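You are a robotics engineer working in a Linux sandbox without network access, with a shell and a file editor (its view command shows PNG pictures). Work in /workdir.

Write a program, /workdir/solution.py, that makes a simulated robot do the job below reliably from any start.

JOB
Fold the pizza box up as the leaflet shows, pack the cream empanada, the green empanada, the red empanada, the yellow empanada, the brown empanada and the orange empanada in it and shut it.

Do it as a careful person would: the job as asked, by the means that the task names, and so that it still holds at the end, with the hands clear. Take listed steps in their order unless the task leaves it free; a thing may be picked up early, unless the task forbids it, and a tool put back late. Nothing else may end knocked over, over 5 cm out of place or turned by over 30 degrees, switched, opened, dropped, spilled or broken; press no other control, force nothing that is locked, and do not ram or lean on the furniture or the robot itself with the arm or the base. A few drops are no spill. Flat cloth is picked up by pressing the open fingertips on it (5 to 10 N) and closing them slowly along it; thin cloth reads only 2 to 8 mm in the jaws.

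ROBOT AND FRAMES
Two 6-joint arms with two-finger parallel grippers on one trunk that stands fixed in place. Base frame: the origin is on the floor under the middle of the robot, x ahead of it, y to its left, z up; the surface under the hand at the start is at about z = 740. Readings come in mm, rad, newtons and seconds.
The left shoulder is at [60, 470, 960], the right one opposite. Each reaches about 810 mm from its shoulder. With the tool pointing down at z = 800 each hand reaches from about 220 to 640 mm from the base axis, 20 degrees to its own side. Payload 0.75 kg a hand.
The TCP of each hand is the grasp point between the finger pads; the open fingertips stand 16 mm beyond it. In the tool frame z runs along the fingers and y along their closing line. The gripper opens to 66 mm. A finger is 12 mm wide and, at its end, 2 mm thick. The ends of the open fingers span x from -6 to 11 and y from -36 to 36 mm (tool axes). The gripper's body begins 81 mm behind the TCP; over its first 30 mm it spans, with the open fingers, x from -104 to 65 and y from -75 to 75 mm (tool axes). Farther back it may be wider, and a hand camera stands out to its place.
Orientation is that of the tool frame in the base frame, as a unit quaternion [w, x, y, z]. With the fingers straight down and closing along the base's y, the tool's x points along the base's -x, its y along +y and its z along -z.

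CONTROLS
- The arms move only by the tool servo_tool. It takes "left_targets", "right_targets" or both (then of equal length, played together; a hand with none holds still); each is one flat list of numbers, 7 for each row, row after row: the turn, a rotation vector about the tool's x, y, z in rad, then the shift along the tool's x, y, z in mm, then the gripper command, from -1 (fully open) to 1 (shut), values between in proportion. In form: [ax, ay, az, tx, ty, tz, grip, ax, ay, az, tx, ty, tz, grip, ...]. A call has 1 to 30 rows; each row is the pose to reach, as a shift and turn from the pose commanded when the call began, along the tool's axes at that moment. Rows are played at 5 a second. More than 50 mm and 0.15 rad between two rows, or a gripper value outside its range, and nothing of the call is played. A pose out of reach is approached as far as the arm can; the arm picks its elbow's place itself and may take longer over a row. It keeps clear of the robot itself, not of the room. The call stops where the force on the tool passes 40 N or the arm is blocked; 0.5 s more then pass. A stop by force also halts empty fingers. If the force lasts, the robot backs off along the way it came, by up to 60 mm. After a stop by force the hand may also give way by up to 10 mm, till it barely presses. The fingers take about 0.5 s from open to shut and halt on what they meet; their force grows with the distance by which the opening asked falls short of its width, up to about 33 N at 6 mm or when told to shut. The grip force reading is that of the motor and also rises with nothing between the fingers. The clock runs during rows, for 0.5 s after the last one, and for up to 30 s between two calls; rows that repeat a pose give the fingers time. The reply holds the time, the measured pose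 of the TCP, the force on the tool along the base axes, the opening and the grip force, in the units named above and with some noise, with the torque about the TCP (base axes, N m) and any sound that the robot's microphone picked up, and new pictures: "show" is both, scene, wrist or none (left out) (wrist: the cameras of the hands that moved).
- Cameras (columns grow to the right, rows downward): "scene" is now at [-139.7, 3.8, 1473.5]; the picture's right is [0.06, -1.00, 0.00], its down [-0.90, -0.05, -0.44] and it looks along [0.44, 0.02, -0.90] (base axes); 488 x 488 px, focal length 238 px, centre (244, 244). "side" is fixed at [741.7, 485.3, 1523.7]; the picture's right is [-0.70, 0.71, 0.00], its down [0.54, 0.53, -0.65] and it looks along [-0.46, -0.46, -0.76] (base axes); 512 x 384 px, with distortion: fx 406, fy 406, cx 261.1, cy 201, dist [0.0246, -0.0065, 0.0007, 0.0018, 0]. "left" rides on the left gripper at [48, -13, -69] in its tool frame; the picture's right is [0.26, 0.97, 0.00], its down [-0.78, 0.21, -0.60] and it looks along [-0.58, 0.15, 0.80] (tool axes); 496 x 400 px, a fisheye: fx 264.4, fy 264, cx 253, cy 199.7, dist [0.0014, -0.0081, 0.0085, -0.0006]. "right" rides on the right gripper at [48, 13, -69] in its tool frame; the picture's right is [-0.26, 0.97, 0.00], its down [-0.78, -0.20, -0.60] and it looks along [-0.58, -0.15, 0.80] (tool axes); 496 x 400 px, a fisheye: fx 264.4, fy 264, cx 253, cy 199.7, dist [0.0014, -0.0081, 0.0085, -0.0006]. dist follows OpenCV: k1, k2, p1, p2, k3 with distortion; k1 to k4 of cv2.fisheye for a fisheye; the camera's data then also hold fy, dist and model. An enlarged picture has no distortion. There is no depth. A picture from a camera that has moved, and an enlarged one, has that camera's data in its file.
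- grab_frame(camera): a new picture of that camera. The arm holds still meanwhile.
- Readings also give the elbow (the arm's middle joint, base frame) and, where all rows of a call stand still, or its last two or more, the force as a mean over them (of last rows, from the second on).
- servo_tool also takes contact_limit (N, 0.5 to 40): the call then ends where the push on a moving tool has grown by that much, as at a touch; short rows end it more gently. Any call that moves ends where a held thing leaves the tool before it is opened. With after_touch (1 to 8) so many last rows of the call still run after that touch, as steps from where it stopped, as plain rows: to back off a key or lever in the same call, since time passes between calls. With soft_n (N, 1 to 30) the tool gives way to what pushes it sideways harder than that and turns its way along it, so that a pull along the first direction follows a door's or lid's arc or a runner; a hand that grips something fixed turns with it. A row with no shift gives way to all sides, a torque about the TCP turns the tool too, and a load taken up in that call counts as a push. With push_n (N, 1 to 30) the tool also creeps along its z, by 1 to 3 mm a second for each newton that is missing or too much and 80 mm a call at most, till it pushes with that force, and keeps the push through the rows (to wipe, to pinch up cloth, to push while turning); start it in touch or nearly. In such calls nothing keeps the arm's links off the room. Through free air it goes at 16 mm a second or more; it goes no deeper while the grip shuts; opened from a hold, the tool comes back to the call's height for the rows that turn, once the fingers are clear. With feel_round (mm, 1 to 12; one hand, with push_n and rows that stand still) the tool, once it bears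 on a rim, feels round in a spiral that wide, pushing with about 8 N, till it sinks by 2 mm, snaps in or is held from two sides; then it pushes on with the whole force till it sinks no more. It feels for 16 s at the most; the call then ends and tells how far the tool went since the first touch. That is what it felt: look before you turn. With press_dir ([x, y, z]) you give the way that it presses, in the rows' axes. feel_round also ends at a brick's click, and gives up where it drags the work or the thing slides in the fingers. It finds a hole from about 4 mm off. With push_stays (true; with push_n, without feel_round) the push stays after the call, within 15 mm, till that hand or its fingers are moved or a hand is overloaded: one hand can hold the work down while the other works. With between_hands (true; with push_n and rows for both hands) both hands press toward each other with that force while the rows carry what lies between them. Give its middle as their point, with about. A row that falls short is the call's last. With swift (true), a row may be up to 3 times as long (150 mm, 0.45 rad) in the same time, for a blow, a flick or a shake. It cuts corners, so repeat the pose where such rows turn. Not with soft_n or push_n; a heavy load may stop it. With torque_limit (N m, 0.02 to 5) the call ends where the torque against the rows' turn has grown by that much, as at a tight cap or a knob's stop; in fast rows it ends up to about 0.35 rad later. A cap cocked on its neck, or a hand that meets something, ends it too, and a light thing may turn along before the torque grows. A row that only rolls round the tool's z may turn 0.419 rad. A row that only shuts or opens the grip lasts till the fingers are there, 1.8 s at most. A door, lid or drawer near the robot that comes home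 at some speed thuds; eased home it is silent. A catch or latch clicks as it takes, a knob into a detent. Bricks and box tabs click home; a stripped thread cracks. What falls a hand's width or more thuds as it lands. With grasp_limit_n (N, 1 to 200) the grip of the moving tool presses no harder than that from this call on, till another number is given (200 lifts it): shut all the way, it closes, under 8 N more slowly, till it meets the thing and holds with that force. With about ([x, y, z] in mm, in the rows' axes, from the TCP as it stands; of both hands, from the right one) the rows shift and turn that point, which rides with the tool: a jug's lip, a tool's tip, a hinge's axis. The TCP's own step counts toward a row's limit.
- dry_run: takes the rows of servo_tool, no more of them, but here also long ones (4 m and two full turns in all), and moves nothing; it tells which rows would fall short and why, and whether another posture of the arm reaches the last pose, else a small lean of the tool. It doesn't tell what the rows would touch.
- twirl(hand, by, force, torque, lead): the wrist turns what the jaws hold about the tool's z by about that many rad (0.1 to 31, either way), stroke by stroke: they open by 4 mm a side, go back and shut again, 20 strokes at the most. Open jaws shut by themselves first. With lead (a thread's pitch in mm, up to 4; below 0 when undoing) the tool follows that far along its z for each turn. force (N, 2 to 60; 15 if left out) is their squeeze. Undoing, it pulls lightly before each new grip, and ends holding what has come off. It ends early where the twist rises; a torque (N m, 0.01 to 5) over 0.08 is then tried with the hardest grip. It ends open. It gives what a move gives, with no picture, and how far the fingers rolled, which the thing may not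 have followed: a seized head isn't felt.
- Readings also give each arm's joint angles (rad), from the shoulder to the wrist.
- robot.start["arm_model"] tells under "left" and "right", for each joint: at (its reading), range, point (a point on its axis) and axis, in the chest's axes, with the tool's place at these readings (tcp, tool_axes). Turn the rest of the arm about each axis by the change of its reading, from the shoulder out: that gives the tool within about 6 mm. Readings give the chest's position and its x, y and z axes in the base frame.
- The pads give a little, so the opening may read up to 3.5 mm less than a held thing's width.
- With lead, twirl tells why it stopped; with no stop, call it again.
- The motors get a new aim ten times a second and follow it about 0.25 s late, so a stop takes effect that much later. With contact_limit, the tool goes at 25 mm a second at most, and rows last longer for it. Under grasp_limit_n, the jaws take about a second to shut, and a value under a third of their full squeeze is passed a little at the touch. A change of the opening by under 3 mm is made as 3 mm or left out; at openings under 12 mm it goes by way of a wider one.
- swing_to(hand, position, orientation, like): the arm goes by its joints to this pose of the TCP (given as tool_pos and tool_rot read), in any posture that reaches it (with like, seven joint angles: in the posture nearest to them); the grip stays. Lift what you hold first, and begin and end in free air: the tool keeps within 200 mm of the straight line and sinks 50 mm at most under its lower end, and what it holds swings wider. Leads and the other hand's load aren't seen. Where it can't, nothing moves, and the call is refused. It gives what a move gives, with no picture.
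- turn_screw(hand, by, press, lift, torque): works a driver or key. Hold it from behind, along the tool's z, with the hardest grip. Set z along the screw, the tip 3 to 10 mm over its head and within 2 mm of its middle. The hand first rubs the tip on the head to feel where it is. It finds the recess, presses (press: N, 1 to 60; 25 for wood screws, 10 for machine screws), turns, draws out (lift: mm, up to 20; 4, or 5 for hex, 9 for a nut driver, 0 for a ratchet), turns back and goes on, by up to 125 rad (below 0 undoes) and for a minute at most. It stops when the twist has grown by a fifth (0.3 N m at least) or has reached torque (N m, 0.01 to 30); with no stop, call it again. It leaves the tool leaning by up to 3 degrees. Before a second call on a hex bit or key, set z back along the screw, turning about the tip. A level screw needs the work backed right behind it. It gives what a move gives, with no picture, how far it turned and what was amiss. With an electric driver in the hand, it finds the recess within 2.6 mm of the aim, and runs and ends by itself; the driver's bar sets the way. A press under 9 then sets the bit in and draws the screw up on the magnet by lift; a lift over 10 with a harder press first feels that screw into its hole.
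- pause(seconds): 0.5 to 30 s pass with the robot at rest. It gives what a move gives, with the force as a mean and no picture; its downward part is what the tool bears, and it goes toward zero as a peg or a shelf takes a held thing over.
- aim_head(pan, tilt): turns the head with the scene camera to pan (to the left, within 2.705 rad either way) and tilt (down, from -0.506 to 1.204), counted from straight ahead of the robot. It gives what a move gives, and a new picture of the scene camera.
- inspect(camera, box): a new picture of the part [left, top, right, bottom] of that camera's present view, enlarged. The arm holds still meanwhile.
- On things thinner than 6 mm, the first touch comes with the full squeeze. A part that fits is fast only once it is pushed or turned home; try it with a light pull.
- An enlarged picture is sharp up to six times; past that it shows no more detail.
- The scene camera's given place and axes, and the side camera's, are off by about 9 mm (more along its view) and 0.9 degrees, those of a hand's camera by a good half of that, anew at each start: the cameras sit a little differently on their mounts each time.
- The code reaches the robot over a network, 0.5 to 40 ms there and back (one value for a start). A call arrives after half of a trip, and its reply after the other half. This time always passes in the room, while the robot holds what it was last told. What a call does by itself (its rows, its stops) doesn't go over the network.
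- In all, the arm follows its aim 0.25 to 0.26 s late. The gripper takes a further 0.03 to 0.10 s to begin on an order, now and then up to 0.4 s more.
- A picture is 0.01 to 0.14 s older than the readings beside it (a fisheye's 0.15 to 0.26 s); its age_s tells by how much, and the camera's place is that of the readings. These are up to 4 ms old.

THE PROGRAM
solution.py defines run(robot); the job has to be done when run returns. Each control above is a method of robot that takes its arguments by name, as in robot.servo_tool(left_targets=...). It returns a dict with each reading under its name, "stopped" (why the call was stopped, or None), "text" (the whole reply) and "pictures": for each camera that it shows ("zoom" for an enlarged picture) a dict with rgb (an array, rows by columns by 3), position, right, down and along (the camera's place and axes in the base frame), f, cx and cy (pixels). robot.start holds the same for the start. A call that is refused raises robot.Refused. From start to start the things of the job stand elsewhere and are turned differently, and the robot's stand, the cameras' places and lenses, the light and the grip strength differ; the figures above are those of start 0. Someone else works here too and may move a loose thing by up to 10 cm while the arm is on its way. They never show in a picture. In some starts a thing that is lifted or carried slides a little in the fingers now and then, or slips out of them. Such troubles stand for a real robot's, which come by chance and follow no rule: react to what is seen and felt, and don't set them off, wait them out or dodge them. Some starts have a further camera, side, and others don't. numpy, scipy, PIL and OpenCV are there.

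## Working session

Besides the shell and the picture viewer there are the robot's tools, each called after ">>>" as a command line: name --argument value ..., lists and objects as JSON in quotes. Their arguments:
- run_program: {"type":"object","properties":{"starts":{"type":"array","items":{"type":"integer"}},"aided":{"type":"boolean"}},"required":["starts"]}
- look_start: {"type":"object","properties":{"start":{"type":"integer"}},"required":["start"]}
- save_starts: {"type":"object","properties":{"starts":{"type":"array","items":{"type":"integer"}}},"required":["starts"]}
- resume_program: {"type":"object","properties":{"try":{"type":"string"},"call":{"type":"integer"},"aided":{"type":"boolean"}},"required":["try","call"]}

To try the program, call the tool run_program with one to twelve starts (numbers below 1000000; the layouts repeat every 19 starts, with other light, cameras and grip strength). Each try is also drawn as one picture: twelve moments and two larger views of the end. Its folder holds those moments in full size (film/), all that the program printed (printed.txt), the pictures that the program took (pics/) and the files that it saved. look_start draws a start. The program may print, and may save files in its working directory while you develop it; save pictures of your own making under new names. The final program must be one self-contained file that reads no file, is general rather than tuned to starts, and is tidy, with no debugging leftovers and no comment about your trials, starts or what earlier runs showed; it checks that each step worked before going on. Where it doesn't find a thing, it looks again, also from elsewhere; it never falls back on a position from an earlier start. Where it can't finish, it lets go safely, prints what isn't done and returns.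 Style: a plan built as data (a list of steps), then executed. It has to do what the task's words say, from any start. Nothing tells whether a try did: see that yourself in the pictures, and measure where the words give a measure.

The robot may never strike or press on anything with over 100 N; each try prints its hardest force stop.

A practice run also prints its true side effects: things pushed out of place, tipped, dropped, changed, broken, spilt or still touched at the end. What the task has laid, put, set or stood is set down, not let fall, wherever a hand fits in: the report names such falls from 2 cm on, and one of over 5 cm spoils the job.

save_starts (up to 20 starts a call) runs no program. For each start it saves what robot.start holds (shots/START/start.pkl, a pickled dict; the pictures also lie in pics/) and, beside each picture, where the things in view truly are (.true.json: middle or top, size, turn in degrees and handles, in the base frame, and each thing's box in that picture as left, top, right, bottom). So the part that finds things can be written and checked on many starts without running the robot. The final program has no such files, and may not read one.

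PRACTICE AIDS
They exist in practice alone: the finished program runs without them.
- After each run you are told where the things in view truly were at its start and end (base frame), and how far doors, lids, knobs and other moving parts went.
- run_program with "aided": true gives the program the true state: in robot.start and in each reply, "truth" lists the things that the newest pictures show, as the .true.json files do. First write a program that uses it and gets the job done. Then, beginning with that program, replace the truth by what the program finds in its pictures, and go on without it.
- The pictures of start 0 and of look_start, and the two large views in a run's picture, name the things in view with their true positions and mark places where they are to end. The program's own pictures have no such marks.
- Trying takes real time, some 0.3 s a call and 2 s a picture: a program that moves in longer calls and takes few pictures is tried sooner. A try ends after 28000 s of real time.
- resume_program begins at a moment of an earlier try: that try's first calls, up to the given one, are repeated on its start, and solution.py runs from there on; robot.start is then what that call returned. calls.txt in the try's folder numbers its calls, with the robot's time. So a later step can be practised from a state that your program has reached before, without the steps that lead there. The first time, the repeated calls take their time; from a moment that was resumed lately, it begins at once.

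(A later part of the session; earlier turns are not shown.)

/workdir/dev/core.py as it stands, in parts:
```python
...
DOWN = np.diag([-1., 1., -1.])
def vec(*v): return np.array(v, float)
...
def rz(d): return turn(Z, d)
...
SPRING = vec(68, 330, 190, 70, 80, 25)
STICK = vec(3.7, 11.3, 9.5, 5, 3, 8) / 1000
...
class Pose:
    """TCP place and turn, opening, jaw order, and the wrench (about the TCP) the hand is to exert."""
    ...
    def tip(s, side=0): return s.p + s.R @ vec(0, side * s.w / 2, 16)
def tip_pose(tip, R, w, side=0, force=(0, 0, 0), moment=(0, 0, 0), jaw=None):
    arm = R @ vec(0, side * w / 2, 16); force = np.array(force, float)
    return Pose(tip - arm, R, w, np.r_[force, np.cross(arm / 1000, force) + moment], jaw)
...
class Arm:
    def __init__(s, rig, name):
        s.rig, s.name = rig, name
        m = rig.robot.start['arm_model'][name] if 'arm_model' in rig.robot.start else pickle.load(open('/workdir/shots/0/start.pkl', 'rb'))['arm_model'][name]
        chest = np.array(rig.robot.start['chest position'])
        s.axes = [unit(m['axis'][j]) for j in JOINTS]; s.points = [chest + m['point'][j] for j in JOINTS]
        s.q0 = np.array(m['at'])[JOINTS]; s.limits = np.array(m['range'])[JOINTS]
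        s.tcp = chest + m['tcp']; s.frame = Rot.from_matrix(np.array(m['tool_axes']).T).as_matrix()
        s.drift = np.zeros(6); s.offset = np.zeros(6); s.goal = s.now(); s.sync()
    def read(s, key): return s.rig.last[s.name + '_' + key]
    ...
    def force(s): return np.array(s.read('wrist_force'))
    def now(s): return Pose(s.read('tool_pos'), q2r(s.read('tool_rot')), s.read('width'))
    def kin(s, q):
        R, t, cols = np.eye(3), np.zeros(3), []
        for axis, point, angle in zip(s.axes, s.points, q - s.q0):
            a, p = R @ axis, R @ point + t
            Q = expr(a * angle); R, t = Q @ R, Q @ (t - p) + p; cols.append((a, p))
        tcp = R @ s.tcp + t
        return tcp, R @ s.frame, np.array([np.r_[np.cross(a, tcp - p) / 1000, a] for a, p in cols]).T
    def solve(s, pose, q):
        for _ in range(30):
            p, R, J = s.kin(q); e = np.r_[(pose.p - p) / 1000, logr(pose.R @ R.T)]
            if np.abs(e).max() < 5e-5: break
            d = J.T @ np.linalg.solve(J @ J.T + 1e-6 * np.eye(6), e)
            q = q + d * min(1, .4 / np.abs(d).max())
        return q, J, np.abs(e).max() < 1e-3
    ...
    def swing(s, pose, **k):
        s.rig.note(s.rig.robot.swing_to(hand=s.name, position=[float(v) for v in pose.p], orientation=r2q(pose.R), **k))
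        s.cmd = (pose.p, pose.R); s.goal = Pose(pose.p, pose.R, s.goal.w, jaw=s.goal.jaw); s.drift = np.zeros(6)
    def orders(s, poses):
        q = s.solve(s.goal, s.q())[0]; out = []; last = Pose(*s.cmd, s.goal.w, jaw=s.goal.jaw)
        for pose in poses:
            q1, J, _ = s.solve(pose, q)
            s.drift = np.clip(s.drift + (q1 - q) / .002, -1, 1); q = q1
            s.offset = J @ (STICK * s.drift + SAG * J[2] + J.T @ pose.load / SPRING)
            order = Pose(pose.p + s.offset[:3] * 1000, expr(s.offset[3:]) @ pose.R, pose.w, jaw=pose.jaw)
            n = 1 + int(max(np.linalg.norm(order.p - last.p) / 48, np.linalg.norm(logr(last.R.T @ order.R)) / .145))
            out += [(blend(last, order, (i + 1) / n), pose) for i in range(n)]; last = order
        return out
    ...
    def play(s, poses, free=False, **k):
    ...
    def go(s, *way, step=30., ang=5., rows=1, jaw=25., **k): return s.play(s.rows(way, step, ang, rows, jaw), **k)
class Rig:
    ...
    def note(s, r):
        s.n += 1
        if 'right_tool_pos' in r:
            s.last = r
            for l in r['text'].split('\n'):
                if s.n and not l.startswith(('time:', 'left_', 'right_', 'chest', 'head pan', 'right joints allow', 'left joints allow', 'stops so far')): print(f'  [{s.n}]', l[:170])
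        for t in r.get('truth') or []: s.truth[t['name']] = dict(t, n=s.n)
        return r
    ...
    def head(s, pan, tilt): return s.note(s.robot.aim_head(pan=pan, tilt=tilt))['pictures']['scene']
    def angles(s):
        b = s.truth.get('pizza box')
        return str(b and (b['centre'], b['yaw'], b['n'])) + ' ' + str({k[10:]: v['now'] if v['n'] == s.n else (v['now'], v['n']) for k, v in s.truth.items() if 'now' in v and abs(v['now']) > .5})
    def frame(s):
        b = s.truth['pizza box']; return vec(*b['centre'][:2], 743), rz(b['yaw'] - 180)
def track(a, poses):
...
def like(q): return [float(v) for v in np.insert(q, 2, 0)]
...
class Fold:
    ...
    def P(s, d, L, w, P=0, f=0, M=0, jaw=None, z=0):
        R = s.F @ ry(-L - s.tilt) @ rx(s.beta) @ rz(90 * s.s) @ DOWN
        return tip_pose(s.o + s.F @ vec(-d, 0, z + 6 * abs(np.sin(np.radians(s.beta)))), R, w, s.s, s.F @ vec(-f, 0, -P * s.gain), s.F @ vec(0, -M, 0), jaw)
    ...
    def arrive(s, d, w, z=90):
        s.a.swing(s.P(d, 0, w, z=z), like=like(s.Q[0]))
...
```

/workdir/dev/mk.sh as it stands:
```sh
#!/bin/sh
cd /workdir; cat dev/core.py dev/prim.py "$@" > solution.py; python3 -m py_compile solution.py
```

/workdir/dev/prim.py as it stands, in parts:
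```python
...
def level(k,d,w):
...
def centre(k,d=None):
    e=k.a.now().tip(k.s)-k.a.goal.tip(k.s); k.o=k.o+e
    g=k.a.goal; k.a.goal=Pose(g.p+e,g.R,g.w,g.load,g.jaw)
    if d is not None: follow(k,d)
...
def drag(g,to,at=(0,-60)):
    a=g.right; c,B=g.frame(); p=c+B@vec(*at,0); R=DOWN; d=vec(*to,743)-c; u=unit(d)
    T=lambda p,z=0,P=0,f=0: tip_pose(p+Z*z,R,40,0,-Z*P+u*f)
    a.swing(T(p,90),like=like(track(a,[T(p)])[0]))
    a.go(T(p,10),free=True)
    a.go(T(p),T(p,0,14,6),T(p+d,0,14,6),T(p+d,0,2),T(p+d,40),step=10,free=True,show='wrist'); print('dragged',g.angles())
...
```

```bash
cd /workdir; grep -l push_n dev/*.py runs/*/solution.py | tr '\n' ' '; echo; grep -h push_n dev/e*.py | cut -c1-220 | head; echo; cat dev/p1.py | head -30; sed -n 1,40p dev/fit.py
```

```text
dev/e4.py dev/e5.py dev/e7.py dev/e8.py dev/e9.py runs/015_start0/solution.py runs/016_start0/solution.py runs/018_start0/solution.py runs/019_start0/solution.py runs/020_start0/solution.py runs/021_start0/solution.py runs/022_start0/solution.py runs/028_start18/solution.py runs/029_start18/solution.py runs/030_start18/solution.py runs/031_start18/solution.py runs/032_start18/solution.py runs/033_start3/solution.py runs/034_start3/solution.py runs/035_start3/solution.py runs/036_start3/solution.py 
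    rel([0,0,0],5,[0,0,-1],push_n=1); rep('down')
        rel([0,8,0],4,[0,0,-1],push_n=1,show='wrist'); rep('slide')
        rel([0,0,6],3,[0,1,0],push_n=6,show='wrist'); rep('up')
    rel([0,0,0],8,[0,0,-1],push_n=1); rep('down')
        rel([-8,0,0],4,[0,0,-1],push_n=1,show='wrist'); rep('slide')
        rel([0,0,4.5],3,[-1,0,0],push_n=8,show='wrist'); rep('up')
        rel([arc(a+(a1-a)*(i+1)/n)-arc(a) for i in range(n)],-arc((a+a1)/2)/267,push_n=6,show='wrist'); d.note(robot.grab_frame(camera='side')); rep(f'arc {a1}'); a=a1
    b.rel(h,[0,0,0],8,press=[0,0,-1],push_n=1); b.rep('down')
        b.rel(h,[-8,0,0],4,press=[0,0,-1],push_n=1,show='wrist'); b.rep('slide')
        b.rel(h,[0,0,0],5,turn=[0,11,0],press=[-1,0,-.3],push_n=8,show='wrist'); b.rep('lean')

def run(robot):
    g=Rig(robot); a=g.right; c,B=g.frame()
    g.left.swing(Pose([330,400,1050],DOWN,66))
    RR=lambda L: B@ry(L)@rz(90)@DOWN
    def P(x,z,L,w,P=0,f=0,M=0,jaw=None,side=1): return tip_pose(c+B@vec(x,0,z),RR(L),w,side,B@vec(-f,0,-P),B@vec(0,-M,0),jaw)
    def rep(tag):
        n=a.now(); print(g.n,tag,'tips',B.T@(n.tip(1)-c),B.T@(n.tip(-1)-c),'F',B.T@a.force(),'M %.2f'%(B.T@a.read('moment'))[1],'w',n.w,'gf',a.read('finger_force'),g.angles())
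    a.swing(P(94,120,0,66))
    a.go(P(94,10,2.8,62),free=True,show='wrist'); rep('above')
    a.go(P(94,0,2.8,62),P(94,0,2.8,62,28,4),step=4,show='wrist'); rep('down'); g.save()
    a.go(P(94,0,2.8,55,30,8,jaw=0),rows=5,jaw=70,grasp_limit_n=24,show='wrist'); rep('closed'); g.save()
    for L in (-7,-15,-22,-30,-38,-46):
        a.go(P(94,0,L,55,30,8,min(.7,-L*.04),jaw=0),ang=2.5,show='wrist'); rep(f'roll {L}'); g.save()
        if a.now().w<35: break
import sys; exec(open('/workdir/dev/lib0.py').read())
np.set_printoptions(precision=3,suppress=True,linewidth=170)
def fk(m,chest,q):
    R=np.eye(3); t=np.zeros(3); ax=[]; pt=[]
    for j in (0,1,3,4,5,6):
        a=R@np.array(m['axis'][j]); a/=np.linalg.norm(a); p=R@np.array(m['point'][j])+t
        ax.append(a); pt.append(p); Q=rv(a*(q[j]-m['at'][j])); R=Q@R; t=Q@(t-p)+p
    tcp=R@np.array(m['tcp'])+t
    J=np.array([np.r_[np.cross(a,tcp-p)/1000,a] for a,p in zip(ax,pt)]).T
    return tcp+chest,R@np.array(m['tool_axes']).T,J
for run in ('026_start18','026_start37'):
    log,am,chest=pickle.load(open(f'/workdir/runs/{run}/log.pkl','rb'))
    for h in ('right','left'):
        L=[l for l in log if l['h']==h]; T=np.eye(4); D=[]
        H=lambda p,R: np.block([[R,np.array(p)[:,None]],[np.zeros((1,3)),np.ones((1,1))]])
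        for l in L:
            if l['stopped']: break
            C=T@H(*l['cmd']); p,R,J=fk(am[h],np.array(chest),l['q'])
            dq=np.linalg.solve(J,np.r_[(C[:3,3]-l['p'])/1000,logr(C[:3,:3]@l['R'].T)])
            D.append((dq,J.T@np.r_[l['F'],l['M']],p-l['p'],np.degrees(logr(R@l['R'].T)),l['q'],l['tag']))
        dq=np.array([d[0] for d in D]); tau=np.array([d[1] for d in D])
        print(run,h,len(D),'fk err',np.abs([d[2] for d in D]).max(0),np.abs([d[3] for d in D]).max(0))
        for j in range(6):
            A=np.c_[dq[:,j],np.ones(len(D))]; x=np.linalg.lstsq(A,-tau[:,j],rcond=None)[0]
            print('  j',j,'kp,b',x,'res',np.std(A@x+tau[:,j]).round(3),'dq pct',np.percentile(dq[:60,j],[0,10,50,90,100])*1000,'tau',np.percentile(tau[:60,j],[10,90]))
def load(run,h):
    log,am,chest=pickle.load(open(f'/workdir/runs/{run}/log.pkl','rb'))
    L=[l for l in log if l['h']==h]; D=[]; T=None; qp=None
    for l in L:
        C=H(*l['cmd'])
        if l['stopped']:
            T=H(l['p'],l['R'])@np.linalg.inv(C); qp=l['q']; continue
        if T is not None: C=T@C
        p,R,J=fk(am[h],np.array(chest),l['q'])
        dq=np.linalg.solve(J,np.r_[(C[:3,3]-l['p'])/1000,logr(C[:3,:3]@l['R'].T)])
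        q=l['q'][[0,1,3,4,5,6]]
        D.append(dict(dq=dq,tau=J.T@np.r_[l['F'],l['M']],q=q,mv=q-(qp if qp is not None else l['q'])[[0,1,3,4,5,6]],tag=l['tag'],after=T is not None,F=l['F'],e=l['p']-C[:3,3],J=J)); qp=l['q']
    return D
D=load('026_start18','right')
im=np.full((800,1200,3),255,np.uint8)
```

```bash
cd /workdir; sed -i 's/s.offset = J @ (STICK \* s.drift/s.offset = J @ (STICK * s.stick * s.drift/; s/        s.drift = np.zeros(6); s.offset = np.zeros(6); s.goal = s.now(); s.sync()/        s.drift = np.zeros(6); s.offset = np.zeros(6); s.stick = 1; s.goal = s.now(); s.sync()/' dev/core.py
cat > dev/t2.py <<'E'
KEY={'near':'right side','far':'left side','nwing':'right lid wing','fwing':'left lid wing','flap':'lid flap','inner':'inner wall'}
def attempt(g,name,along,top,cap,d,stick,end=38):
    k=Fold(g,name,along); a=k.a; P=k.P; n=k.len; w0=min(66,n+d+14); d0=d+5; a.stick=1
    if np.linalg.norm(a.now().p-k.P(d0,0,w0).p)>90: k.arrive(d0,w0)
    a.go(P(d0,0,w0,z=15),free=True,grasp_limit_n=200); a.stick=stick; level(k,d0,w0)
    L0=-np.degrees(3/(n+d))
    a.go(P(d0,-5,w0,z=3),P(d0,-2.5,w0,z=2),P(d0,-2.5,w0,8),step=4); centre(k)
    a.go(P(d0,L0*n/w0,w0,7),P(d0,L0,n+d,7,jaw=n+d-.5),rows=3); w=a.now().w; a.goal=P(d,L0,w,7); centre(k)
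    q,J,_=a.solve(P(d,8,w),a.q()); Fr=k.F.T@(-np.linalg.solve(J.T,SPRING*STICK*np.clip((a.solve(P(d,12,w),q)[0]-q)/.002,-1,1))[:3])*.45
    R=next(r for r in range(36,15,-1) if np.linalg.norm(vec(.4*r,0,r)+Fr)<top or r==16); f=.4*R
    out='%s R%g(%.0f,%.0f) cap%g: w%.1f'%(name,R,Fr[0],Fr[2],cap,w)
    T=lambda t,jaw=0: P(d,L0+t,w-1-t*.08,R*(1-max(0,t-22)*.008),f*(1-max(0,t-22)*.01),min(.4,t*.04),jaw=jaw)
    a.go(T(1.2,a.goal.jaw),rows=4)
    for rows,kw in (([T(1.2)]*3,{'grasp_limit_n':cap}),([T(x) for x in np.linspace(1.2,end,25)],{})):
        r=a.go(*rows,jaw=70,show='wrist',**kw); w1=a.now().w; F=k.F.T@a.force(); e=k.F.T@(a.now().tip(k.s)-a.goal.tip(k.s))
        out+=' | %.1f w%.1f g%.0f F%.0f,%.0f e%.0f,%.1f'%(g.truth['pizza box '+KEY[name]]['now'],w1,a.read('finger_force'),F[0],F[2],e[0],e[2])
        if w1<w-17 or r['stopped']: break
    ok=w1>w-17 and not r['stopped']; zz=k.F.T@a.now().R[:,2]; L=np.degrees(np.arctan2(zz[0],-zz[2])); a.goal=P(d,L,w1,10,jaw=0); centre(k)
    a.go(P(d,L,w1,6,jaw=w1),jaw=70,grasp_limit_n=200); a.go(P(d,L,w0,z=8),P(d,0,w0,z=50),jaw=8,free=True,show='wrist'); print(out,'=>',g.angles())
    return ok
def run(robot):
    g=Rig(robot)
    g.left.swing(Pose([330,400,1050],DOWN,66))
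    drag(g,(440,-270))
    for name,along in (('far',-20),('near',0),('fwing',0),('nwing',0)):
        for cap in (20,23):
            if attempt(g,name,along,35,cap,6,.5): break
        g.head(-.5,1.1)
        if np.linalg.norm(g.frame()[0][:2]-(435,-265))>35: g.right.stick=1; drag(g,(440,-270))
E
dev/mk.sh dev/t2.py
```

```text
(no output)
```

>>> run_program --starts '[4,7]' --aided true

```text
start 4: the program ran to its end; ended at 174 s after 84 calls; force stops 1, the hardest at 40 N; side effects: none; picture: runs/052_start4/film.png
truly, at the start (base frame, mm): pizza box middle [359.0, -200.0, 741.0], turned 179.0 degrees; empanada middle [427.0, 194.0, 754.0], turned -91.0 degrees; pizza box inside top [359.0, -201.0, 743.0], turned 179.0 degrees; empanada middle [436.0, 292.0, 754.0], turned -101.0 degrees; empanada middle [505.0, 187.0, 754.0], turned -98.0 degrees; empanada middle [514.0, 285.0, 754.0], turned -88.0 degrees; empanada middle [582.0, 179.0, 754.0], turned -90.0 degrees; empanada middle [592.0, 278.0, 754.0], turned -99.0 degrees; baking sheet middle [508.0, 236.0, 744.0], turned -95.0 degrees; pizza box front wall middle [360.0, -69.0, 741.0], turned to -0.0 degrees (shut 90.0, open 0.0); pizza box wall top middle [360.0, -42.0, 741.0], turned to 0.0 degrees (shut 90.0, open 0.0); pizza box inner wall middle [360.0, -15.0, 741.0], turned to 0.0 degrees (shut 90.0, open 0.0); pizza box right front ear middle [234.0, -66.0, 741.0], turned to -0.0 degrees (shut 90.0, open 0.0); pizza box left front ear middle [485.0, -69.0, 741.0], turned to -0.0 degrees (shut 90.0, open 0.0); pizza box right side middle [233.0, -199.0, 741.0], turned to 0.0 degrees (shut 90.0, open 0.0); pizza box left side middle [484.0, -201.0, 741.0],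 turned to 0.0 degrees (shut 90.0, open 0.0)
truly, at the end (base frame, mm): pizza box middle [438.0, -268.0, 742.0], turned 176.0 degrees; empanada middle [427.0, 194.0, 754.0], turned -91.0 degrees; pizza box inside top [438.0, -270.0, 743.0], turned 176.0 degrees; empanada middle [436.0, 292.0, 754.0], turned -101.0 degrees; empanada middle [505.0, 187.0, 754.0], turned -98.0 degrees; empanada middle [514.0, 285.0, 754.0], turned -88.0 degrees; empanada middle [582.0, 179.0, 754.0], turned -90.0 degrees; empanada middle [592.0, 278.0, 754.0], turned -99.0 degrees; pizza box back wall middle [429.0, -399.0, 741.0], turned to -0.0 degrees (shut 90.0, open 0.0); pizza box left side middle [563.0, -277.0, 747.0], turned to 12.7 degrees (shut 90.0, open 0.0); pizza box left back ear middle [553.0, -407.0, 747.0], turned to 0.0 degrees (shut 90.0, open 0.0); pizza box right side middle [313.0, -259.0, 742.0], turned to 0.0 degrees (shut 90.0, open 0.0); pizza box right back ear middle [303.0, -389.0, 742.0], turned to 0.3 degrees (shut 90.0, open 0.0); pizza box front wall middle [447.0, -138.0, 742.0], turned to 0.0 degrees (shut 90.0, open 0.0); pizza box lid middle [419.0, -524.0, 741.0], turned to 0.0 degrees (shut 90.0, open 0.0); pizza box wall top middle [449.0, -111.0, 742.0], turned to 0.0 degrees (shut 90.0, open 0.0)
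truly, parts that move: pizza box front wall turns from 90 (shut) to 0 (open) degrees: -0 at the start, -0 to 0.1 on the way, 0 at the end; pizza box wall top turns from 90 (shut) to 0 (open) degrees: 0 at the start, 0 to 0 on the way, 0 at the end; pizza box inner wall turns from 90 (shut) to 0 (open) degrees: 0 at the start, 0 to 0 on the way, -0 at the end; pizza box right front ear turns from 90 (shut) to 0 (open) degrees: -0 at the start, -0 to 0.8 on the way, 0.8 at the end; pizza box left front ear turns from 90 (shut) to 0 (open) degrees: -0 at the start, -0 to -0 on the way, -0 at the end; pizza box right side turns from 90 (shut) to 0 (open) degrees: 0 at the start, 0 to 0.1 on the way, 0 at the end; pizza box left side turns from 90 (shut) to 0 (open) degrees: 0 at the start, 0 to 36.8 on the way, 12.7 at the end; pizza box back wall turns from 90 (shut) to 0 (open) degrees: -0 at the start, -0.1 to -0 on the way, -0 at the end
dragged [434.0, -254.0, 742.0] 2.0 
far R30(9,-3) cap20: w54.1 | 0.2 w52.9 g18 F8,25 e-4,-0.1 | 36.8 w44.2 g19 F7,21 e-2,5.1 => [412.0, -255.0, 741.0] 3.0 ls=13
near R26(6,5) cap20: w53.3 | 0.0 w43.7 g18 F6,16 e4,-0.1 | -0.0 w0.0 g19 F4,2 e13,3.6 => [417.0, -255.0, 742.0] 1.0 ls=13'
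  [34] stopped in row 1 (right hand): the force on the tool passed its limit at 40 N (the readings are from after the stop); the commanded pose is now the measured one
near R26(6,5) cap23: w54.6 | -0.0 w44.5 g0 F-1,-0 e0,0.0 => [426.0, -259.0, 742.0] 1.0 ls=13'
fwing R31(9,-3) cap20: w46.0 | 0.1 w45.4 g18 F15,24 e-3,-0.2 | 9.0 w0.7 g0 F-1,19 e2,0.0 => [423.0, -259.0, 742.0] 0.0 ls=13 llw=9
fwing R31(9,-3) cap23: w45.8 | 9.3 w37.6 g24 F11,23 e2,-0.3 | 46.2 w36.3 g24 F8,25 e2,1.1 => [422.0, -259.0, 742.0] -1.0 ls=13 llw=18
nwing R25(6,5) cap20: w45.4 | 0.0 w33.5 g18 F5,17 e-2,-0.6 | 0.0 w0.0 g6 F4,4 e10,2.4 => [444.0, -254.0, 742.0] -1.0 ls=13' llw=18
nwing R25(6,5) cap23: w46.7 | -0.1 w1.0 g23 F9,20 e21,-0.3 => [476.0, -260.0, 742.0] -4.0 ls=13' llw=18
dragged [438.0, -268.0, 742.0] -4.0 ls=13 llw=18'

start 7: the program ran to its end; ended at 172 s after 77 calls; force stops 0; side effects: none; picture: runs/052_start7/film.png
truly, at the start (base frame, mm): pizza box middle [482.0, -236.0, 741.0], turned -160.0 degrees; empanada middle [377.0, 183.0, 754.0], turned -141.0 degrees; pizza box inside top [483.0, -237.0, 743.0], turned -160.0 degrees; empanada middle [458.0, 239.0, 754.0], turned -151.0 degrees; empanada middle [421.0, 119.0, 754.0], turned -148.0 degrees; empanada middle [503.0, 175.0, 754.0], turned -138.0 degrees; empanada middle [466.0, 55.0, 754.0], turned -140.0 degrees; empanada middle [547.0, 111.0, 754.0], turned -149.0 degrees; pizza box right front ear middle [318.0, -155.0, 741.0], turned to -0.0 degrees (shut 90.0, open 0.0); baking sheet middle [461.0, 148.0, 744.0], turned -145.0 degrees; pizza box front wall middle [437.0, -113.0, 741.0], turned to -0.0 degrees (shut 90.0, open 0.0); pizza box wall top middle [427.0, -87.0, 741.0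], turned to 0.0 degrees (shut 90.0, open 0.0); pizza box inner wall middle [418.0, -62.0, 741.0], turned to 0.0 degrees (shut 90.0, open 0.0); pizza box right side middle [364.0, -279.0, 741.0], turned to 0.0 degrees (shut 90.0, open 0.0); pizza box left front ear middle [554.0, -68.0, 741.0], turned to -0.0 degrees (shut 90.0, open 0.0); pizza box right back ear middle [410.0, -401.0, 741.0], turned to 0.0 degrees (shut 90.0, open 0.0)
truly, at the end (base frame, mm): pizza box middle [420.0, -271.0, 742.0], turned -161.0 degrees; empanada middle [377.0, 183.0, 754.0], turned -141.0 degrees; pizza box inside top [421.0, -273.0, 743.0], turned -161.0 degrees; empanada middle [458.0, 239.0, 754.0], turned -151.0 degrees; empanada middle [421.0, 119.0, 754.0], turned -148.0 degrees; empanada middle [503.0, 175.0, 754.0], turned -138.0 degrees; empanada middle [466.0, 55.0, 754.0], turned -140.0 degrees; empanada middle [547.0, 111.0, 754.0], turned -149.0 degrees; pizza box right lid wing middle [394.0, -554.0, 745.0], turned to 12.0 degrees (shut 90.0, open 0.0); pizza box lid middle [502.0, -514.0, 741.0], turned to 0.0 degrees (shut 90.0, open 0.0); pizza box right back ear middle [344.0, -435.0, 747.0], turned to 0.1 degrees (shut 90.0, open 0.0); pizza box lid flap middle [541.0, -629.0, 742.0], turned to 0.2 degrees (shut 90.0, open 0.0); pizza box back wall middle [462.0, -395.0, 742.0], turned to -0.0 degrees (shut 90.0, open 0.0); pizza box left lid wing middle [612.0, -480.0, 748.0], turned to 18.5 degrees (shut 90.0, open 0.0); pizza box right side middle [302.0, -311.0, 747.0], turned to 12.8 degrees (shut 90.0, open 0.0); pizza box left back ear middle [580.0, -355.0, 748.0], turned to 0.1 degrees (shut 90.0, open 0.0)
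truly, parts that move: pizza box right front ear turns from 90 (shut) to 0 (open) degrees: -0 at the start, -0 to 0.1 on the way, 0.1 at the end; pizza box front wall turns from 90 (shut) to 0 (open) degrees: -0 at the start, -0 to 0.1 on the way, 0.1 at the end; pizza box wall top turns from 90 (shut) to 0 (open) degrees: 0 at the start, 0 to 0 on the way, -0 at the end; pizza box inner wall turns from 90 (shut) to 0 (open) degrees: 0 at the start, 0 to 0 on the way, -0 at the end; pizza box right side turns from 90 (shut) to 0 (open) degrees: 0 at the start, 0 to 37.1 on the way, 12.8 at the end; pizza box left front ear turns from 90 (shut) to 0 (open) degrees: -0 at the start, -0 to -0 on the way, -0 at the end; pizza box right back ear turns from 90 (shut) to 0 (open) degrees: 0 at the start, 0 to 0.1 on the way, 0.1 at the end; pizza box left side turns from 90 (shut) to 0 (open) degrees: 0 at the start, 0 to 42.9 on the way, 16.2 at the end
dragged [447.0, -261.0, 741.0] 20.0 
far R29(12,-3) cap20: w53.1 | 0.2 w52.5 g19 F13,23 e-3,-0.5 | 4.7 w0.0 g8 F-4,19 e7,-0.3 => [449.0, -260.0, 742.0] 20.0 ls=5
far R29(11,-3) cap23: w53.8 | 5.2 w52.2 g24 F9,23 e-8,-0.4 | 42.9 w43.5 g24 F4,22 e-6,1.8 => [423.0, -276.0, 742.0] 22.0 ls=16
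near R25(7,5) cap20: w53.8 | 0.8 w45.1 g18 F6,12 e-0,-0.2 | 37.1 w45.1 g17 F11,21 e-2,1.0 => [436.0, -273.0, 742.0] 21.0 rs=13 ls=16'
  [42] right hand out of reach, approached as far as the arm can: row 3 (row 3: joint 2 at its end (1 is at the shoulder); short by 14.0 mm and 0.017 rad)
  [43] right hand out of reach, approached as far as the arm can: row 2 (row 2: joint 2 at its end (1 is at the shoulder); short by 8.0 mm and 0.017 rad)
fwing R29(11,-3) cap20: w45.4 | 0.4 w44.8 g18 F14,21 e-5,-0.5 | 6.2 w0.0 g0 F2,14 e1,0.3 => [432.0, -271.0, 742.0] 18.0 rs=13' ls=16 llw=6
  [54] right hand out of reach, approached as far as the arm can: row 3 (row 3: joint 2 at its end (1 is at the shoulder); short by 7.0 mm and 0.017 rad)
  [55] right hand out of reach, approached as far as the arm can: row 2 (row 2: joint 2 at its end (1 is at the shoulder); short by 7.0 mm and 0.017 rad)
  [56] right hand out of reach, approached as far as the arm can: row 2 (row 2: joint 2 at its end (1 is at the shoulder); short by 7.0 mm and 0.017 rad)
fwing R29(11,-3) cap23: w47.0 | 6.6 w46.1 g24 F14,25 e-5,-0.5 | 44.8 w36.8 g24 F7,22 e-1,0.6 => [416.0, -272.0, 742.0] 17.0 rs=13' ls=16 llw=18
nwing R26(6,4) cap20: w45.4 | 0.6 w38.1 g18 F9,17 e-0,-0.3 | 35.7 w37.1 g15 F11,18 e-1,0.7 => [420.0, -271.0, 742.0] 19.0 rs=13 ls=16' rlw=12 llw=18
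```

```bash
cd /workdir; cat > dev/t2.py <<'E'
KEY={'near':'right side','far':'left side','nwing':'right lid wing','fwing':'left lid wing','flap':'lid flap','inner':'inner wall'}
def attempt(g,name,along,cap,d,stick,end=42):
    k=Fold(g,name,along); a=k.a; P=k.P; n=k.len; w0=min(66,n+d+16); d0=d+7; a.stick=1
    if np.linalg.norm(a.now().p-k.P(d0,0,w0).p)>90: k.arrive(d0,w0,60)
    a.go(P(d0,0,w0,z=15),free=True,grasp_limit_n=200); a.stick=stick; level(k,d0,w0)
    L0=-np.degrees(3/(n+d))
    a.go(P(d0,-5,w0,z=3),P(d0,-2.5,w0,z=2),P(d0,-2.5,w0,8),step=4); centre(k)
    a.go(P(d0,L0*n/w0,w0,7),P(d0,L0,n+d,7,jaw=n+d-.5),rows=3); w=a.now().w; a.goal=P(d,L0,w,7); centre(k)
    J=a.kin(a.q())[2]; K=np.linalg.inv(J@np.diag(1/SPRING)@J.T)[:3,:3]; K=k.F.T@K@k.F; c=K[2,0]/K[0,0]
    R=27; f=R*(.25 if c>0 else .36)
    out='%s c%.1f cap%g: w%.1f'%(name,c,cap,w)
    T=lambda t,jaw=0: P(d,L0+t,w-1-min(t,12)*(w-n+2.7)/12,R*(1-max(0,t-22)*.008),f*(1-max(0,t-22)*.01),min(.4,t*.04),jaw=jaw)
    S=lambda: P(d,L0+1,w,R,f,jaw=a.goal.jaw)
    a.go(S(),rows=4); F=k.F.T@a.force(); out+=' F%.0f,%.0f'%(F[0],F[2])
    if abs(F[2]-27)>2.5: R+=np.clip(27-F[2],-6,7); a.go(S(),rows=2); F=k.F.T@a.force(); out+='>%.0f,%.0f'%(F[0],F[2])
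    for rows,kw in (([T(1)]*3+[T(x) for x in (2,3,4,5)],{'grasp_limit_n':15}),([T(5)]*3+[T(x) for x in np.linspace(5,end,26)],{'grasp_limit_n':cap})):
        r=a.go(*rows,jaw=70,show='wrist',**kw); w1=a.now().w; F=k.F.T@a.force(); e=k.F.T@(a.now().tip(k.s)-a.goal.tip(k.s))
        out+=' | %.1f w%.1f g%.0f F%.0f,%.0f e%.0f,%.1f'%(g.truth['pizza box '+KEY[name]]['now'],w1,a.read('finger_force'),F[0],F[2],e[0],e[2])
        if w1<w-17 or r['stopped']: break
    ok=w1>w-17 and not r['stopped']; zz=k.F.T@a.now().R[:,2]; L=np.degrees(np.arctan2(zz[0],-zz[2])); a.goal=P(d,L,w1,10,jaw=0); centre(k)
    a.go(P(d,L,w1,6,jaw=w1),jaw=70,grasp_limit_n=200); a.go(P(d,L,w0,z=8),P(d,0,w0,z=50),jaw=8,free=True,show='wrist'); print(out,'=>',g.angles())
    return ok
def run(robot):
    g=Rig(robot)
    g.left.swing(Pose([330,400,1050],DOWN,66))
    drag(g,(430,-270))
    for name,along in (('far',-20),('near',0),('fwing',0),('nwing',0),('flap',0)):
        for cap in (22,24):
            if attempt(g,name,along,cap,1,.3): break
        g.head(-.5,1.1)
        if np.linalg.norm(g.frame()[0][:2]-(430,-265))>35: g.right.stick=1; drag(g,(435,-270))
E
dev/mk.sh dev/t2.py
```

```text
(no output)
```

>>> run_program --starts '[4,3]' --aided true

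```text
start 4: the program ran to its end; ended at 242 s after 116 calls; force stops 1, the hardest at 43 N; side effects: none; picture: runs/053_start4/film.png
truly, at the start (base frame, mm): pizza box middle [359.0, -200.0, 741.0], turned 179.0 degrees; empanada middle [427.0, 194.0, 754.0], turned -91.0 degrees; pizza box inside top [359.0, -201.0, 743.0], turned 179.0 degrees; empanada middle [436.0, 292.0, 754.0], turned -101.0 degrees; empanada middle [505.0, 187.0, 754.0], turned -98.0 degrees; empanada middle [514.0, 285.0, 754.0], turned -88.0 degrees; empanada middle [582.0, 179.0, 754.0], turned -90.0 degrees; empanada middle [592.0, 278.0, 754.0], turned -99.0 degrees; baking sheet middle [508.0, 236.0, 744.0], turned -95.0 degrees; pizza box front wall middle [360.0, -69.0, 741.0], turned to -0.0 degrees (shut 90.0, open 0.0); pizza box wall top middle [360.0, -42.0, 741.0], turned to 0.0 degrees (shut 90.0, open 0.0); pizza box inner wall middle [360.0, -15.0, 741.0], turned to 0.0 degrees (shut 90.0, open 0.0); pizza box right front ear middle [234.0, -66.0, 741.0], turned to -0.0 degrees (shut 90.0, open 0.0); pizza box left front ear middle [485.0, -69.0, 741.0], turned to -0.0 degrees (shut 90.0, open 0.0); pizza box right side middle [233.0, -199.0, 741.0], turned to 0.0 degrees (shut 90.0, open 0.0); pizza box left side middle [484.0, -201.0, 741.0], turned to 0.0 degrees (shut 90.0, open 0.0)
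truly, at the end (base frame, mm): pizza box middle [438.0, -262.0, 742.0], turned 175.0 degrees; empanada middle [427.0, 194.0, 754.0], turned -91.0 degrees; pizza box inside top [438.0, -264.0, 743.0], turned 175.0 degrees; empanada middle [436.0, 292.0, 754.0], turned -101.0 degrees; empanada middle [505.0, 187.0, 754.0], turned -98.0 degrees; empanada middle [514.0, 285.0, 754.0], turned -88.0 degrees; empanada middle [582.0, 179.0, 754.0], turned -90.0 degrees; empanada middle [592.0, 278.0, 754.0], turned -99.0 degrees; pizza box lid flap middle [406.0, -638.0, 744.0], turned to 7.7 degrees (shut 90.0, open 0.0); pizza box lid middle [417.0, -517.0, 742.0], turned to -0.2 degrees (shut 90.0, open 0.0); pizza box left lid wing middle [531.0, -530.0, 748.0], turned to 18.5 degrees (shut 90.0, open 0.0); pizza box right lid wing middle [301.0, -511.0, 742.0], turned to 0.1 degrees (shut 90.0, open 0.0); pizza box back wall middle [427.0, -392.0, 742.0], turned to 0.1 degrees (shut 90.0, open 0.0); pizza box left back ear middle [552.0, -402.0, 743.0], turned to 0.5 degrees (shut 90.0, open 0.0); pizza box right back ear middle [302.0, -381.0, 742.0], turned to 1.0 degrees (shut 90.0, open 0.0); baking sheet middle [508.0, 236.0, 744.0], turned -95.0 degrees
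truly, parts that move: pizza box front wall turns from 90 (shut) to 0 (open) degrees: -0 at the start, -0 to 0.7 on the way, 0.1 at the end; pizza box wall top turns from 90 (shut) to 0 (open) degrees: 0 at the start, 0 to 0 on the way, -0 at the end; pizza box inner wall turns from 90 (shut) to 0 (open) degrees: 0 at the start, 0 to 0 on the way, -0 at the end; pizza box right front ear turns from 90 (shut) to 0 (open) degrees: -0 at the start, -0 to 0.4 on the way, 0.4 at the end; pizza box left front ear turns from 90 (shut) to 0 (open) degrees: -0 at the start, -0 to 0.3 on the way, 0.2 at the end; pizza box right side turns from 90 (shut) to 0 (open) degrees: 0 at the start, 0 to 4.6 on the way, 0 at the end; pizza box left side turns from 90 (shut) to 0 (open) degrees: 0 at the start, 0 to 4.2 on the way, 3.5 at the end; pizza box back wall turns from 90 (shut) to 0 (open) degrees: -0 at the start, -0 to 0.2 on the way, 0.1 at the end
dragged [425.0, -252.0, 742.0] 1.0 
  [14] stopped in row 12 (right hand): the force on the tool passed its limit at 43 N (the readings are from after the stop); the commanded pose is now the measured one
far c-0.1 cap22: w48.8 F15,22>15,26 | 4.2 w48.1 g14 F14,28 e-2,0.4 | 0.0 w29.6 g0 F5,3 e0,0.0 => [405.0, -252.0, 742.0] 1.0 
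far c-0.1 cap24: w49.7 F14,21>13,26 | 3.9 w48.9 g13 F12,28 e-4,0.4 | 0.4 w0.0 g18 F-3,19 e-0,4.5 => [385.0, -255.0, 742.0] 1.0 ls=3
dragged [443.0, -268.0, 741.0] 1.0 ls=3
near c0.4 cap22: w51.1 F7,22>6,25 | 4.6 w50.6 g13 F8,30 e-1,-0.2 | 0.8 w0.0 g19 F4,2 e15,-2.2 => [432.0, -269.0, 742.0] 0.0 ls=3'
near c0.4 cap24: w47.8 F5,19>3,19 | -0.0 w8.8 g3 F-4,14 e11,-0.6 => [427.0, -272.0, 741.0] 0.0 ls=4'
fwing c-0.2 cap22: w41.7 F11,19>12,26 | 4.1 w40.4 g14 F11,29 e-2,-1.1 | 2.4 w0.0 g17 F3,16 e4,-0.1 => [428.0, -276.0, 742.0] -2.0 ls=4 llw=6
fwing c-0.2 cap24: w42.5 F13,19>8,26 | 9.8 w41.5 g14 F13,28 e-3,-1.2 | 46.7 w36.7 g24 F3,30 e-1,0.7 => [422.0, -273.0, 742.0] -4.0 ls=4 llw=18
  [89] stopped in row 7 (right hand): the held thing left the tool; the commanded pose is now the measured one
nwing c0.2 cap22: w40.0 F8,18>8,20 | 0.0 w0.0 g15 F1,0 e0,0.0 => [423.0, -273.0, 742.0] -3.0 ls=4' llw=18
nwing c0.3 cap24: w40.0 F2,3>-0,6 | -0.0 w0.0 g19 F1,10 e19,-0.4 => [433.0, -275.0, 742.0] -4.0 ls=4' llw=18
flap c-0.4 cap22: w40.7 F9,18>10,22 | 0.0 w27.0 g13 F12,24 e7,-1.4 | 34.6 w26.5 g23 F6,31 e1,12.1 => [438.0, -262.0, 742.0] -5.0 ls=4' llw=18 lf=8

start 3: the program ran to its end; ended at 226 s after 114 calls; force stops 3, the hardest at 45 N; side effects: none; picture: runs/053_start3/film.png
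truly, at the start (base frame, mm): pizza box middle [418.0, -178.0, 742.0], turned -171.0 degrees; empanada middle [518.0, 296.0, 754.0], turned -158.0 degrees; pizza box inside top [418.0, -180.0, 743.0], turned -171.0 degrees; empanada middle [612.0, 326.0, 754.0], turned -168.0 degrees; empanada middle [542.0, 221.0, 754.0], turned -165.0 degrees; empanada middle [636.0, 252.0, 754.0], turned -155.0 degrees; empanada middle [566.0, 147.0, 754.0], turned -157.0 degrees; empanada middle [660.0, 177.0, 754.0], turned -166.0 degrees; pizza box right front ear middle [274.0, -66.0, 742.0], turned to -0.0 degrees (shut 90.0, open 0.0); pizza box front wall middle [399.0, -49.0, 742.0], turned to -0.0 degrees (shut 90.0, open 0.0); pizza box wall top middle [395.0, -22.0, 742.0], turned to 0.0 degrees (shut 90.0, open 0.0); pizza box right side middle [294.0, -197.0, 742.0], turned to -0.0 degrees (shut 90.0, open 0.0); pizza box inner wall middle [390.0, 5.0, 742.0], turned to 0.0 degrees (shut 90.0, open 0.0); pizza box left front ear middle [522.0, -29.0, 742.0], turned to -0.0 degrees (shut 90.0, open 0.0); baking sheet middle [588.0, 238.0, 744.0], turned -162.0 degrees; pizza box left side middle [542.0, -160.0, 742.0], turned to -0.0 degrees (shut 90.0, open 0.0)
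truly, at the end (base frame, mm): pizza box middle [449.0, -274.0, 742.0], turned -156.0 degrees; empanada middle [518.0, 296.0, 754.0], turned -158.0 degrees; pizza box inside top [450.0, -276.0, 743.0], turned -156.0 degrees; empanada middle [612.0, 326.0, 754.0], turned -168.0 degrees; empanada middle [542.0, 221.0, 754.0], turned -165.0 degrees; empanada middle [636.0, 252.0, 754.0], turned -155.0 degrees; empanada middle [566.0, 147.0, 754.0], turned -157.0 degrees; empanada middle [660.0, 177.0, 754.0], turned -166.0 degrees; pizza box lid flap middle [599.0, -620.0, 746.0], turned to 14.1 degrees (shut 90.0, open 0.0); pizza box lid middle [551.0, -509.0, 741.0], turned to 0.0 degrees (shut 90.0, open 0.0); pizza box right lid wing middle [447.0, -558.0, 746.0], turned to 15.2 degrees (shut 90.0, open 0.0); pizza box left lid wing middle [659.0, -466.0, 742.0], turned to 0.1 degrees (shut 90.0, open 0.0); pizza box back wall middle [501.0, -394.0, 742.0], turned to -0.0 degrees (shut 90.0, open 0.0); pizza box right back ear middle [387.0, -443.0, 750.0], turned to 0.0 degrees (shut 90.0, open 0.0); pizza box left back ear middle [616.0, -344.0, 742.0], turned to 0.2 degrees (shut 90.0, open 0.0); pizza box right side middle [335.0, -324.0, 750.0], turned to 21.4 degrees (shut 90.0, open 0.0)
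truly, parts that move: pizza box right front ear turns from 90 (shut) to 0 (open) degrees: -0 at the start, -0 to -0 on the way, 0 at the end; pizza box front wall turns from 90 (shut) to 0 (open) degrees: -0 at the start, -0 to 0.1 on the way, 0.1 at the end; pizza box wall top turns from 90 (shut) to 0 (open) degrees: 0 at the start, 0 to 0 on the way, 0 at the end; pizza box right side turns from 90 (shut) to 0 (open) degrees: -0 at the start, -0 to 52 on the way, 21.4 at the end; pizza box inner wall turns from 90 (shut) to 0 (open) degrees: 0 at the start, 0 to 0 on the way, 0 at the end; pizza box left front ear turns from 90 (shut) to 0 (open) degrees: -0 at the start, -0 to 0.1 on the way, 0.1 at the end; pizza box left side turns from 90 (shut) to 0 (open) degrees: -0 at the start, -0 to -0 on the way, 0 at the end; pizza box right back ear turns from 90 (shut) to 0 (open) degrees: -0 at the start, -0 to -0 on the way, 0 at the end
f reach, approached as far as the arm can: row 1 (row 1: joint 2 at its end (1 is at the shoulder); short by 3.0 mm and 0.035 rad)
  [62] right hand out of reach, approached as far as the arm can: row 1 (row 1: joint 2 at its end (1 is at the shoulder); short by 3.0 mm and 0.035 rad)
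  [63] right hand out of reach, approached as far as the arm can: row 1 (row 1: joint 2 at its end (1 is at the shoulder); short by 4.0 mm and 0.017 rad)
  [64] right hand out of reach, approached as far as the arm can: row 1 (row 1: joint 2 at its end (1 is at the shoulder); short by 5.0 mm and 0.017 rad)
  [65] right hand out of reach, approached as far as the arm can: row 1 (row 1: joint 2 at its end (1 is at the shoulder); short by 5.0 mm and 0.017 rad)
  [70] stopped in row 1 (right hand): the force on the tool passed its limit at 45 N (the readings are from after the stop); the commanded pose is now the measured one
fwing c-0.1 cap22: w40.5 F11,17>12,22 | 0.0 w2.6 g0 F3,4 e0,0.0 => [445.0, -272.0, 742.0] 24.0 rs=21'
  [75] right hand out of reach, approached as far as the arm can: row 2 (row 2: joint 2 at its end (1 is at the shoulder); short by 7.0 mm and 0.052 rad)
  [76] right hand out of reach, approached as far as the arm can: row 2 (row 2: joint 2 at its end (1 is at the shoulder); short by 13.0 mm and 0.07 rad)
  [77] right hand out of reach, approached as far as the arm can: row 1 (row 1: joint 2 at its end (1 is at the shoulder); short by 3.0 mm and 0.017 rad)
  [78] right hand out of reach, approached as far as the arm can: row 2 (row 2: joint 2 at its end (1 is at the shoulder); short by 11.0 mm and 0.035 rad)
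  [79] right hand out of reach, approached as far as the arm can: row 1 (row 1: joint 2 at its end (1 is at the shoulder); short by 3.0 mm and 0.0 rad)
  [80] right hand out of reach, approached as far as the arm can: row 2 (row 2: joint 2 at its end (1 is at the shoulder); short by 11.0 mm and 0.017 rad)
  [85] stopped in row 1 (right hand): the force on the tool passed its limit at 43 N (the readings are from after the stop); the commanded pose is now the measured one
fwing c-0.1 cap24: w39.7 F12,21>9,26 | 0.1 w3.8 g0 F-4,6 e0,0.0 => [448.0, -273.0, 742.0] 24.0 rs=21'
nwing c0.2 cap22: w40.2 F4,16>3,22 | 4.1 w39.4 g16 F4,22 e-1,-0.3 | 41.1 w37.0 g17 F8,27 e0,0.6 => [449.0, -275.0, 742.0] 24.0 rs=21 rlw=15
flap c-0.2 cap22: w40.8 F10,22>12,27 | 3.4 w36.2 g14 F14,28 e0,-0.3 | 41.4 w35.5 g18 F0,28 e-6,3.6 => [449.0, -274.0, 742.0] 24.0 rs=21 rlw=15 lf=14
```

```bash
cd /workdir; cat > dev/t1.py <<'E'
def run(robot):
    g=Rig(robot); a=g.left
    es=[t for t in robot.start['truth'] if t['name']=='empanada']; e=min(es,key=lambda t:np.hypot(t['centre'][0]-60,t['centre'][1]-470))
    R=rz(e['yaw']%180-180*(e['yaw']%180>90))@DOWN; p=vec(*e['centre'][:2],748)
    T=lambda z,w: tip_pose(p+Z*z,R,w)
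    a.swing(T(80,66),like=like(track(a,[T(0,66)])[0])); a.go(T(80,66),T(2,66),free=True)
    def t(w,cap=None,rows=1,n=2):
        t0=g.last['time']; k={'grasp_limit_n':cap} if cap else {}
        a.goal=T(2,w); a.play([T(2,w)]*rows,**k); s='jaw %.1f cap %s: dt %.1f w %.1f gf %.1f'%(w,cap,g.last['time']-t0,a.now().w,a.read('finger_force'))
        for _ in range(n): g.note(robot.pause(seconds=.5)); s+=' > %.1f %.1f'%(a.now().w,a.read('finger_force'))
        if n: print(s)
    t(0,200,10); t(0,200,10); t(0,200,10); c=a.now().w
    for d in (0,-3,-6):
        t(c+14,n=0); t(c+d,rows=2)
    t(c+14,n=0)
    for d in (3,1,-1,-2,-3,-5,-3,0): t(c+d,n=1)
    t(c+3,n=0); t(0,14,3); t(0,22,1,3); t(c+3,200,n=0); t(0,22,1,3); t(c+3,200,n=0); t(c-6,22,1,3)
    a.go(T(2,66),T(60,66))
E
dev/mk.sh dev/t1.py; cat runs/034_start3/printed.txt | tail -9 | cut -c1-140
```

```text
19 over in [0.5 2.8 0.6] L 44 F [ 8.3  3.2 24.2] M 1.83 w 9.4 gf 33.5 [419.0, -182.0, 742.0] 6.0 rlw=117
20 up in [-14.3   2.4  60.6] L -1 F [ 0.9 -0.3 -2.3] M 0.02 w 39.8 gf 0.1 [427.0, -184.0, 742.0] 3.0 rlw=63
23 lean in [-40.4   3.3  -0.5] L 35 F [ 5.5  0.9 21.8] M 0.39 w 58.7 gf 0.0 [427.0, -184.0, 742.0] 3.0 rlw=84
24 flat in [-34.5   3.5  -0.6] L 37 F [10.3  1.6 22.5] M 0.13 w 38.4 gf 0.1 [427.0, -184.0, 742.0] 3.0 rlw=108
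25 flat in [-32.4   3.3  -0.9] L 37 F [13.5  0.3 24.4] M 0.04 w 23.4 gf 0.0 [427.0, -184.0, 742.0] 3.0 rlw=131
26 flat in [-31.8   3.2  -0.8] L 37 F [13.6  2.  25.4] M -0.16 w 13.1 gf 0.1 [428.0, -184.0, 742.0] 3.0 rlw=155
27 flat in [-31.2   4.   -0.9] L 37 F [15.1  1.2 26.2] M -0.30 w 10.7 gf 3.3 [429.0, -183.0, 742.0] 3.0 rlw=159
  [28] stopped in row 2 (right hand): the force on the tool passed its limit at 52 N (the readings are from after the stop); the commanded p
28 up in [-31.9   0.7  -0.6] L 38 F [ 7.9 -0.6 19.5] M 0.22 w 57.4 gf 0.1 [441.0, -183.0, 742.0] 4.0 rlw=86
```

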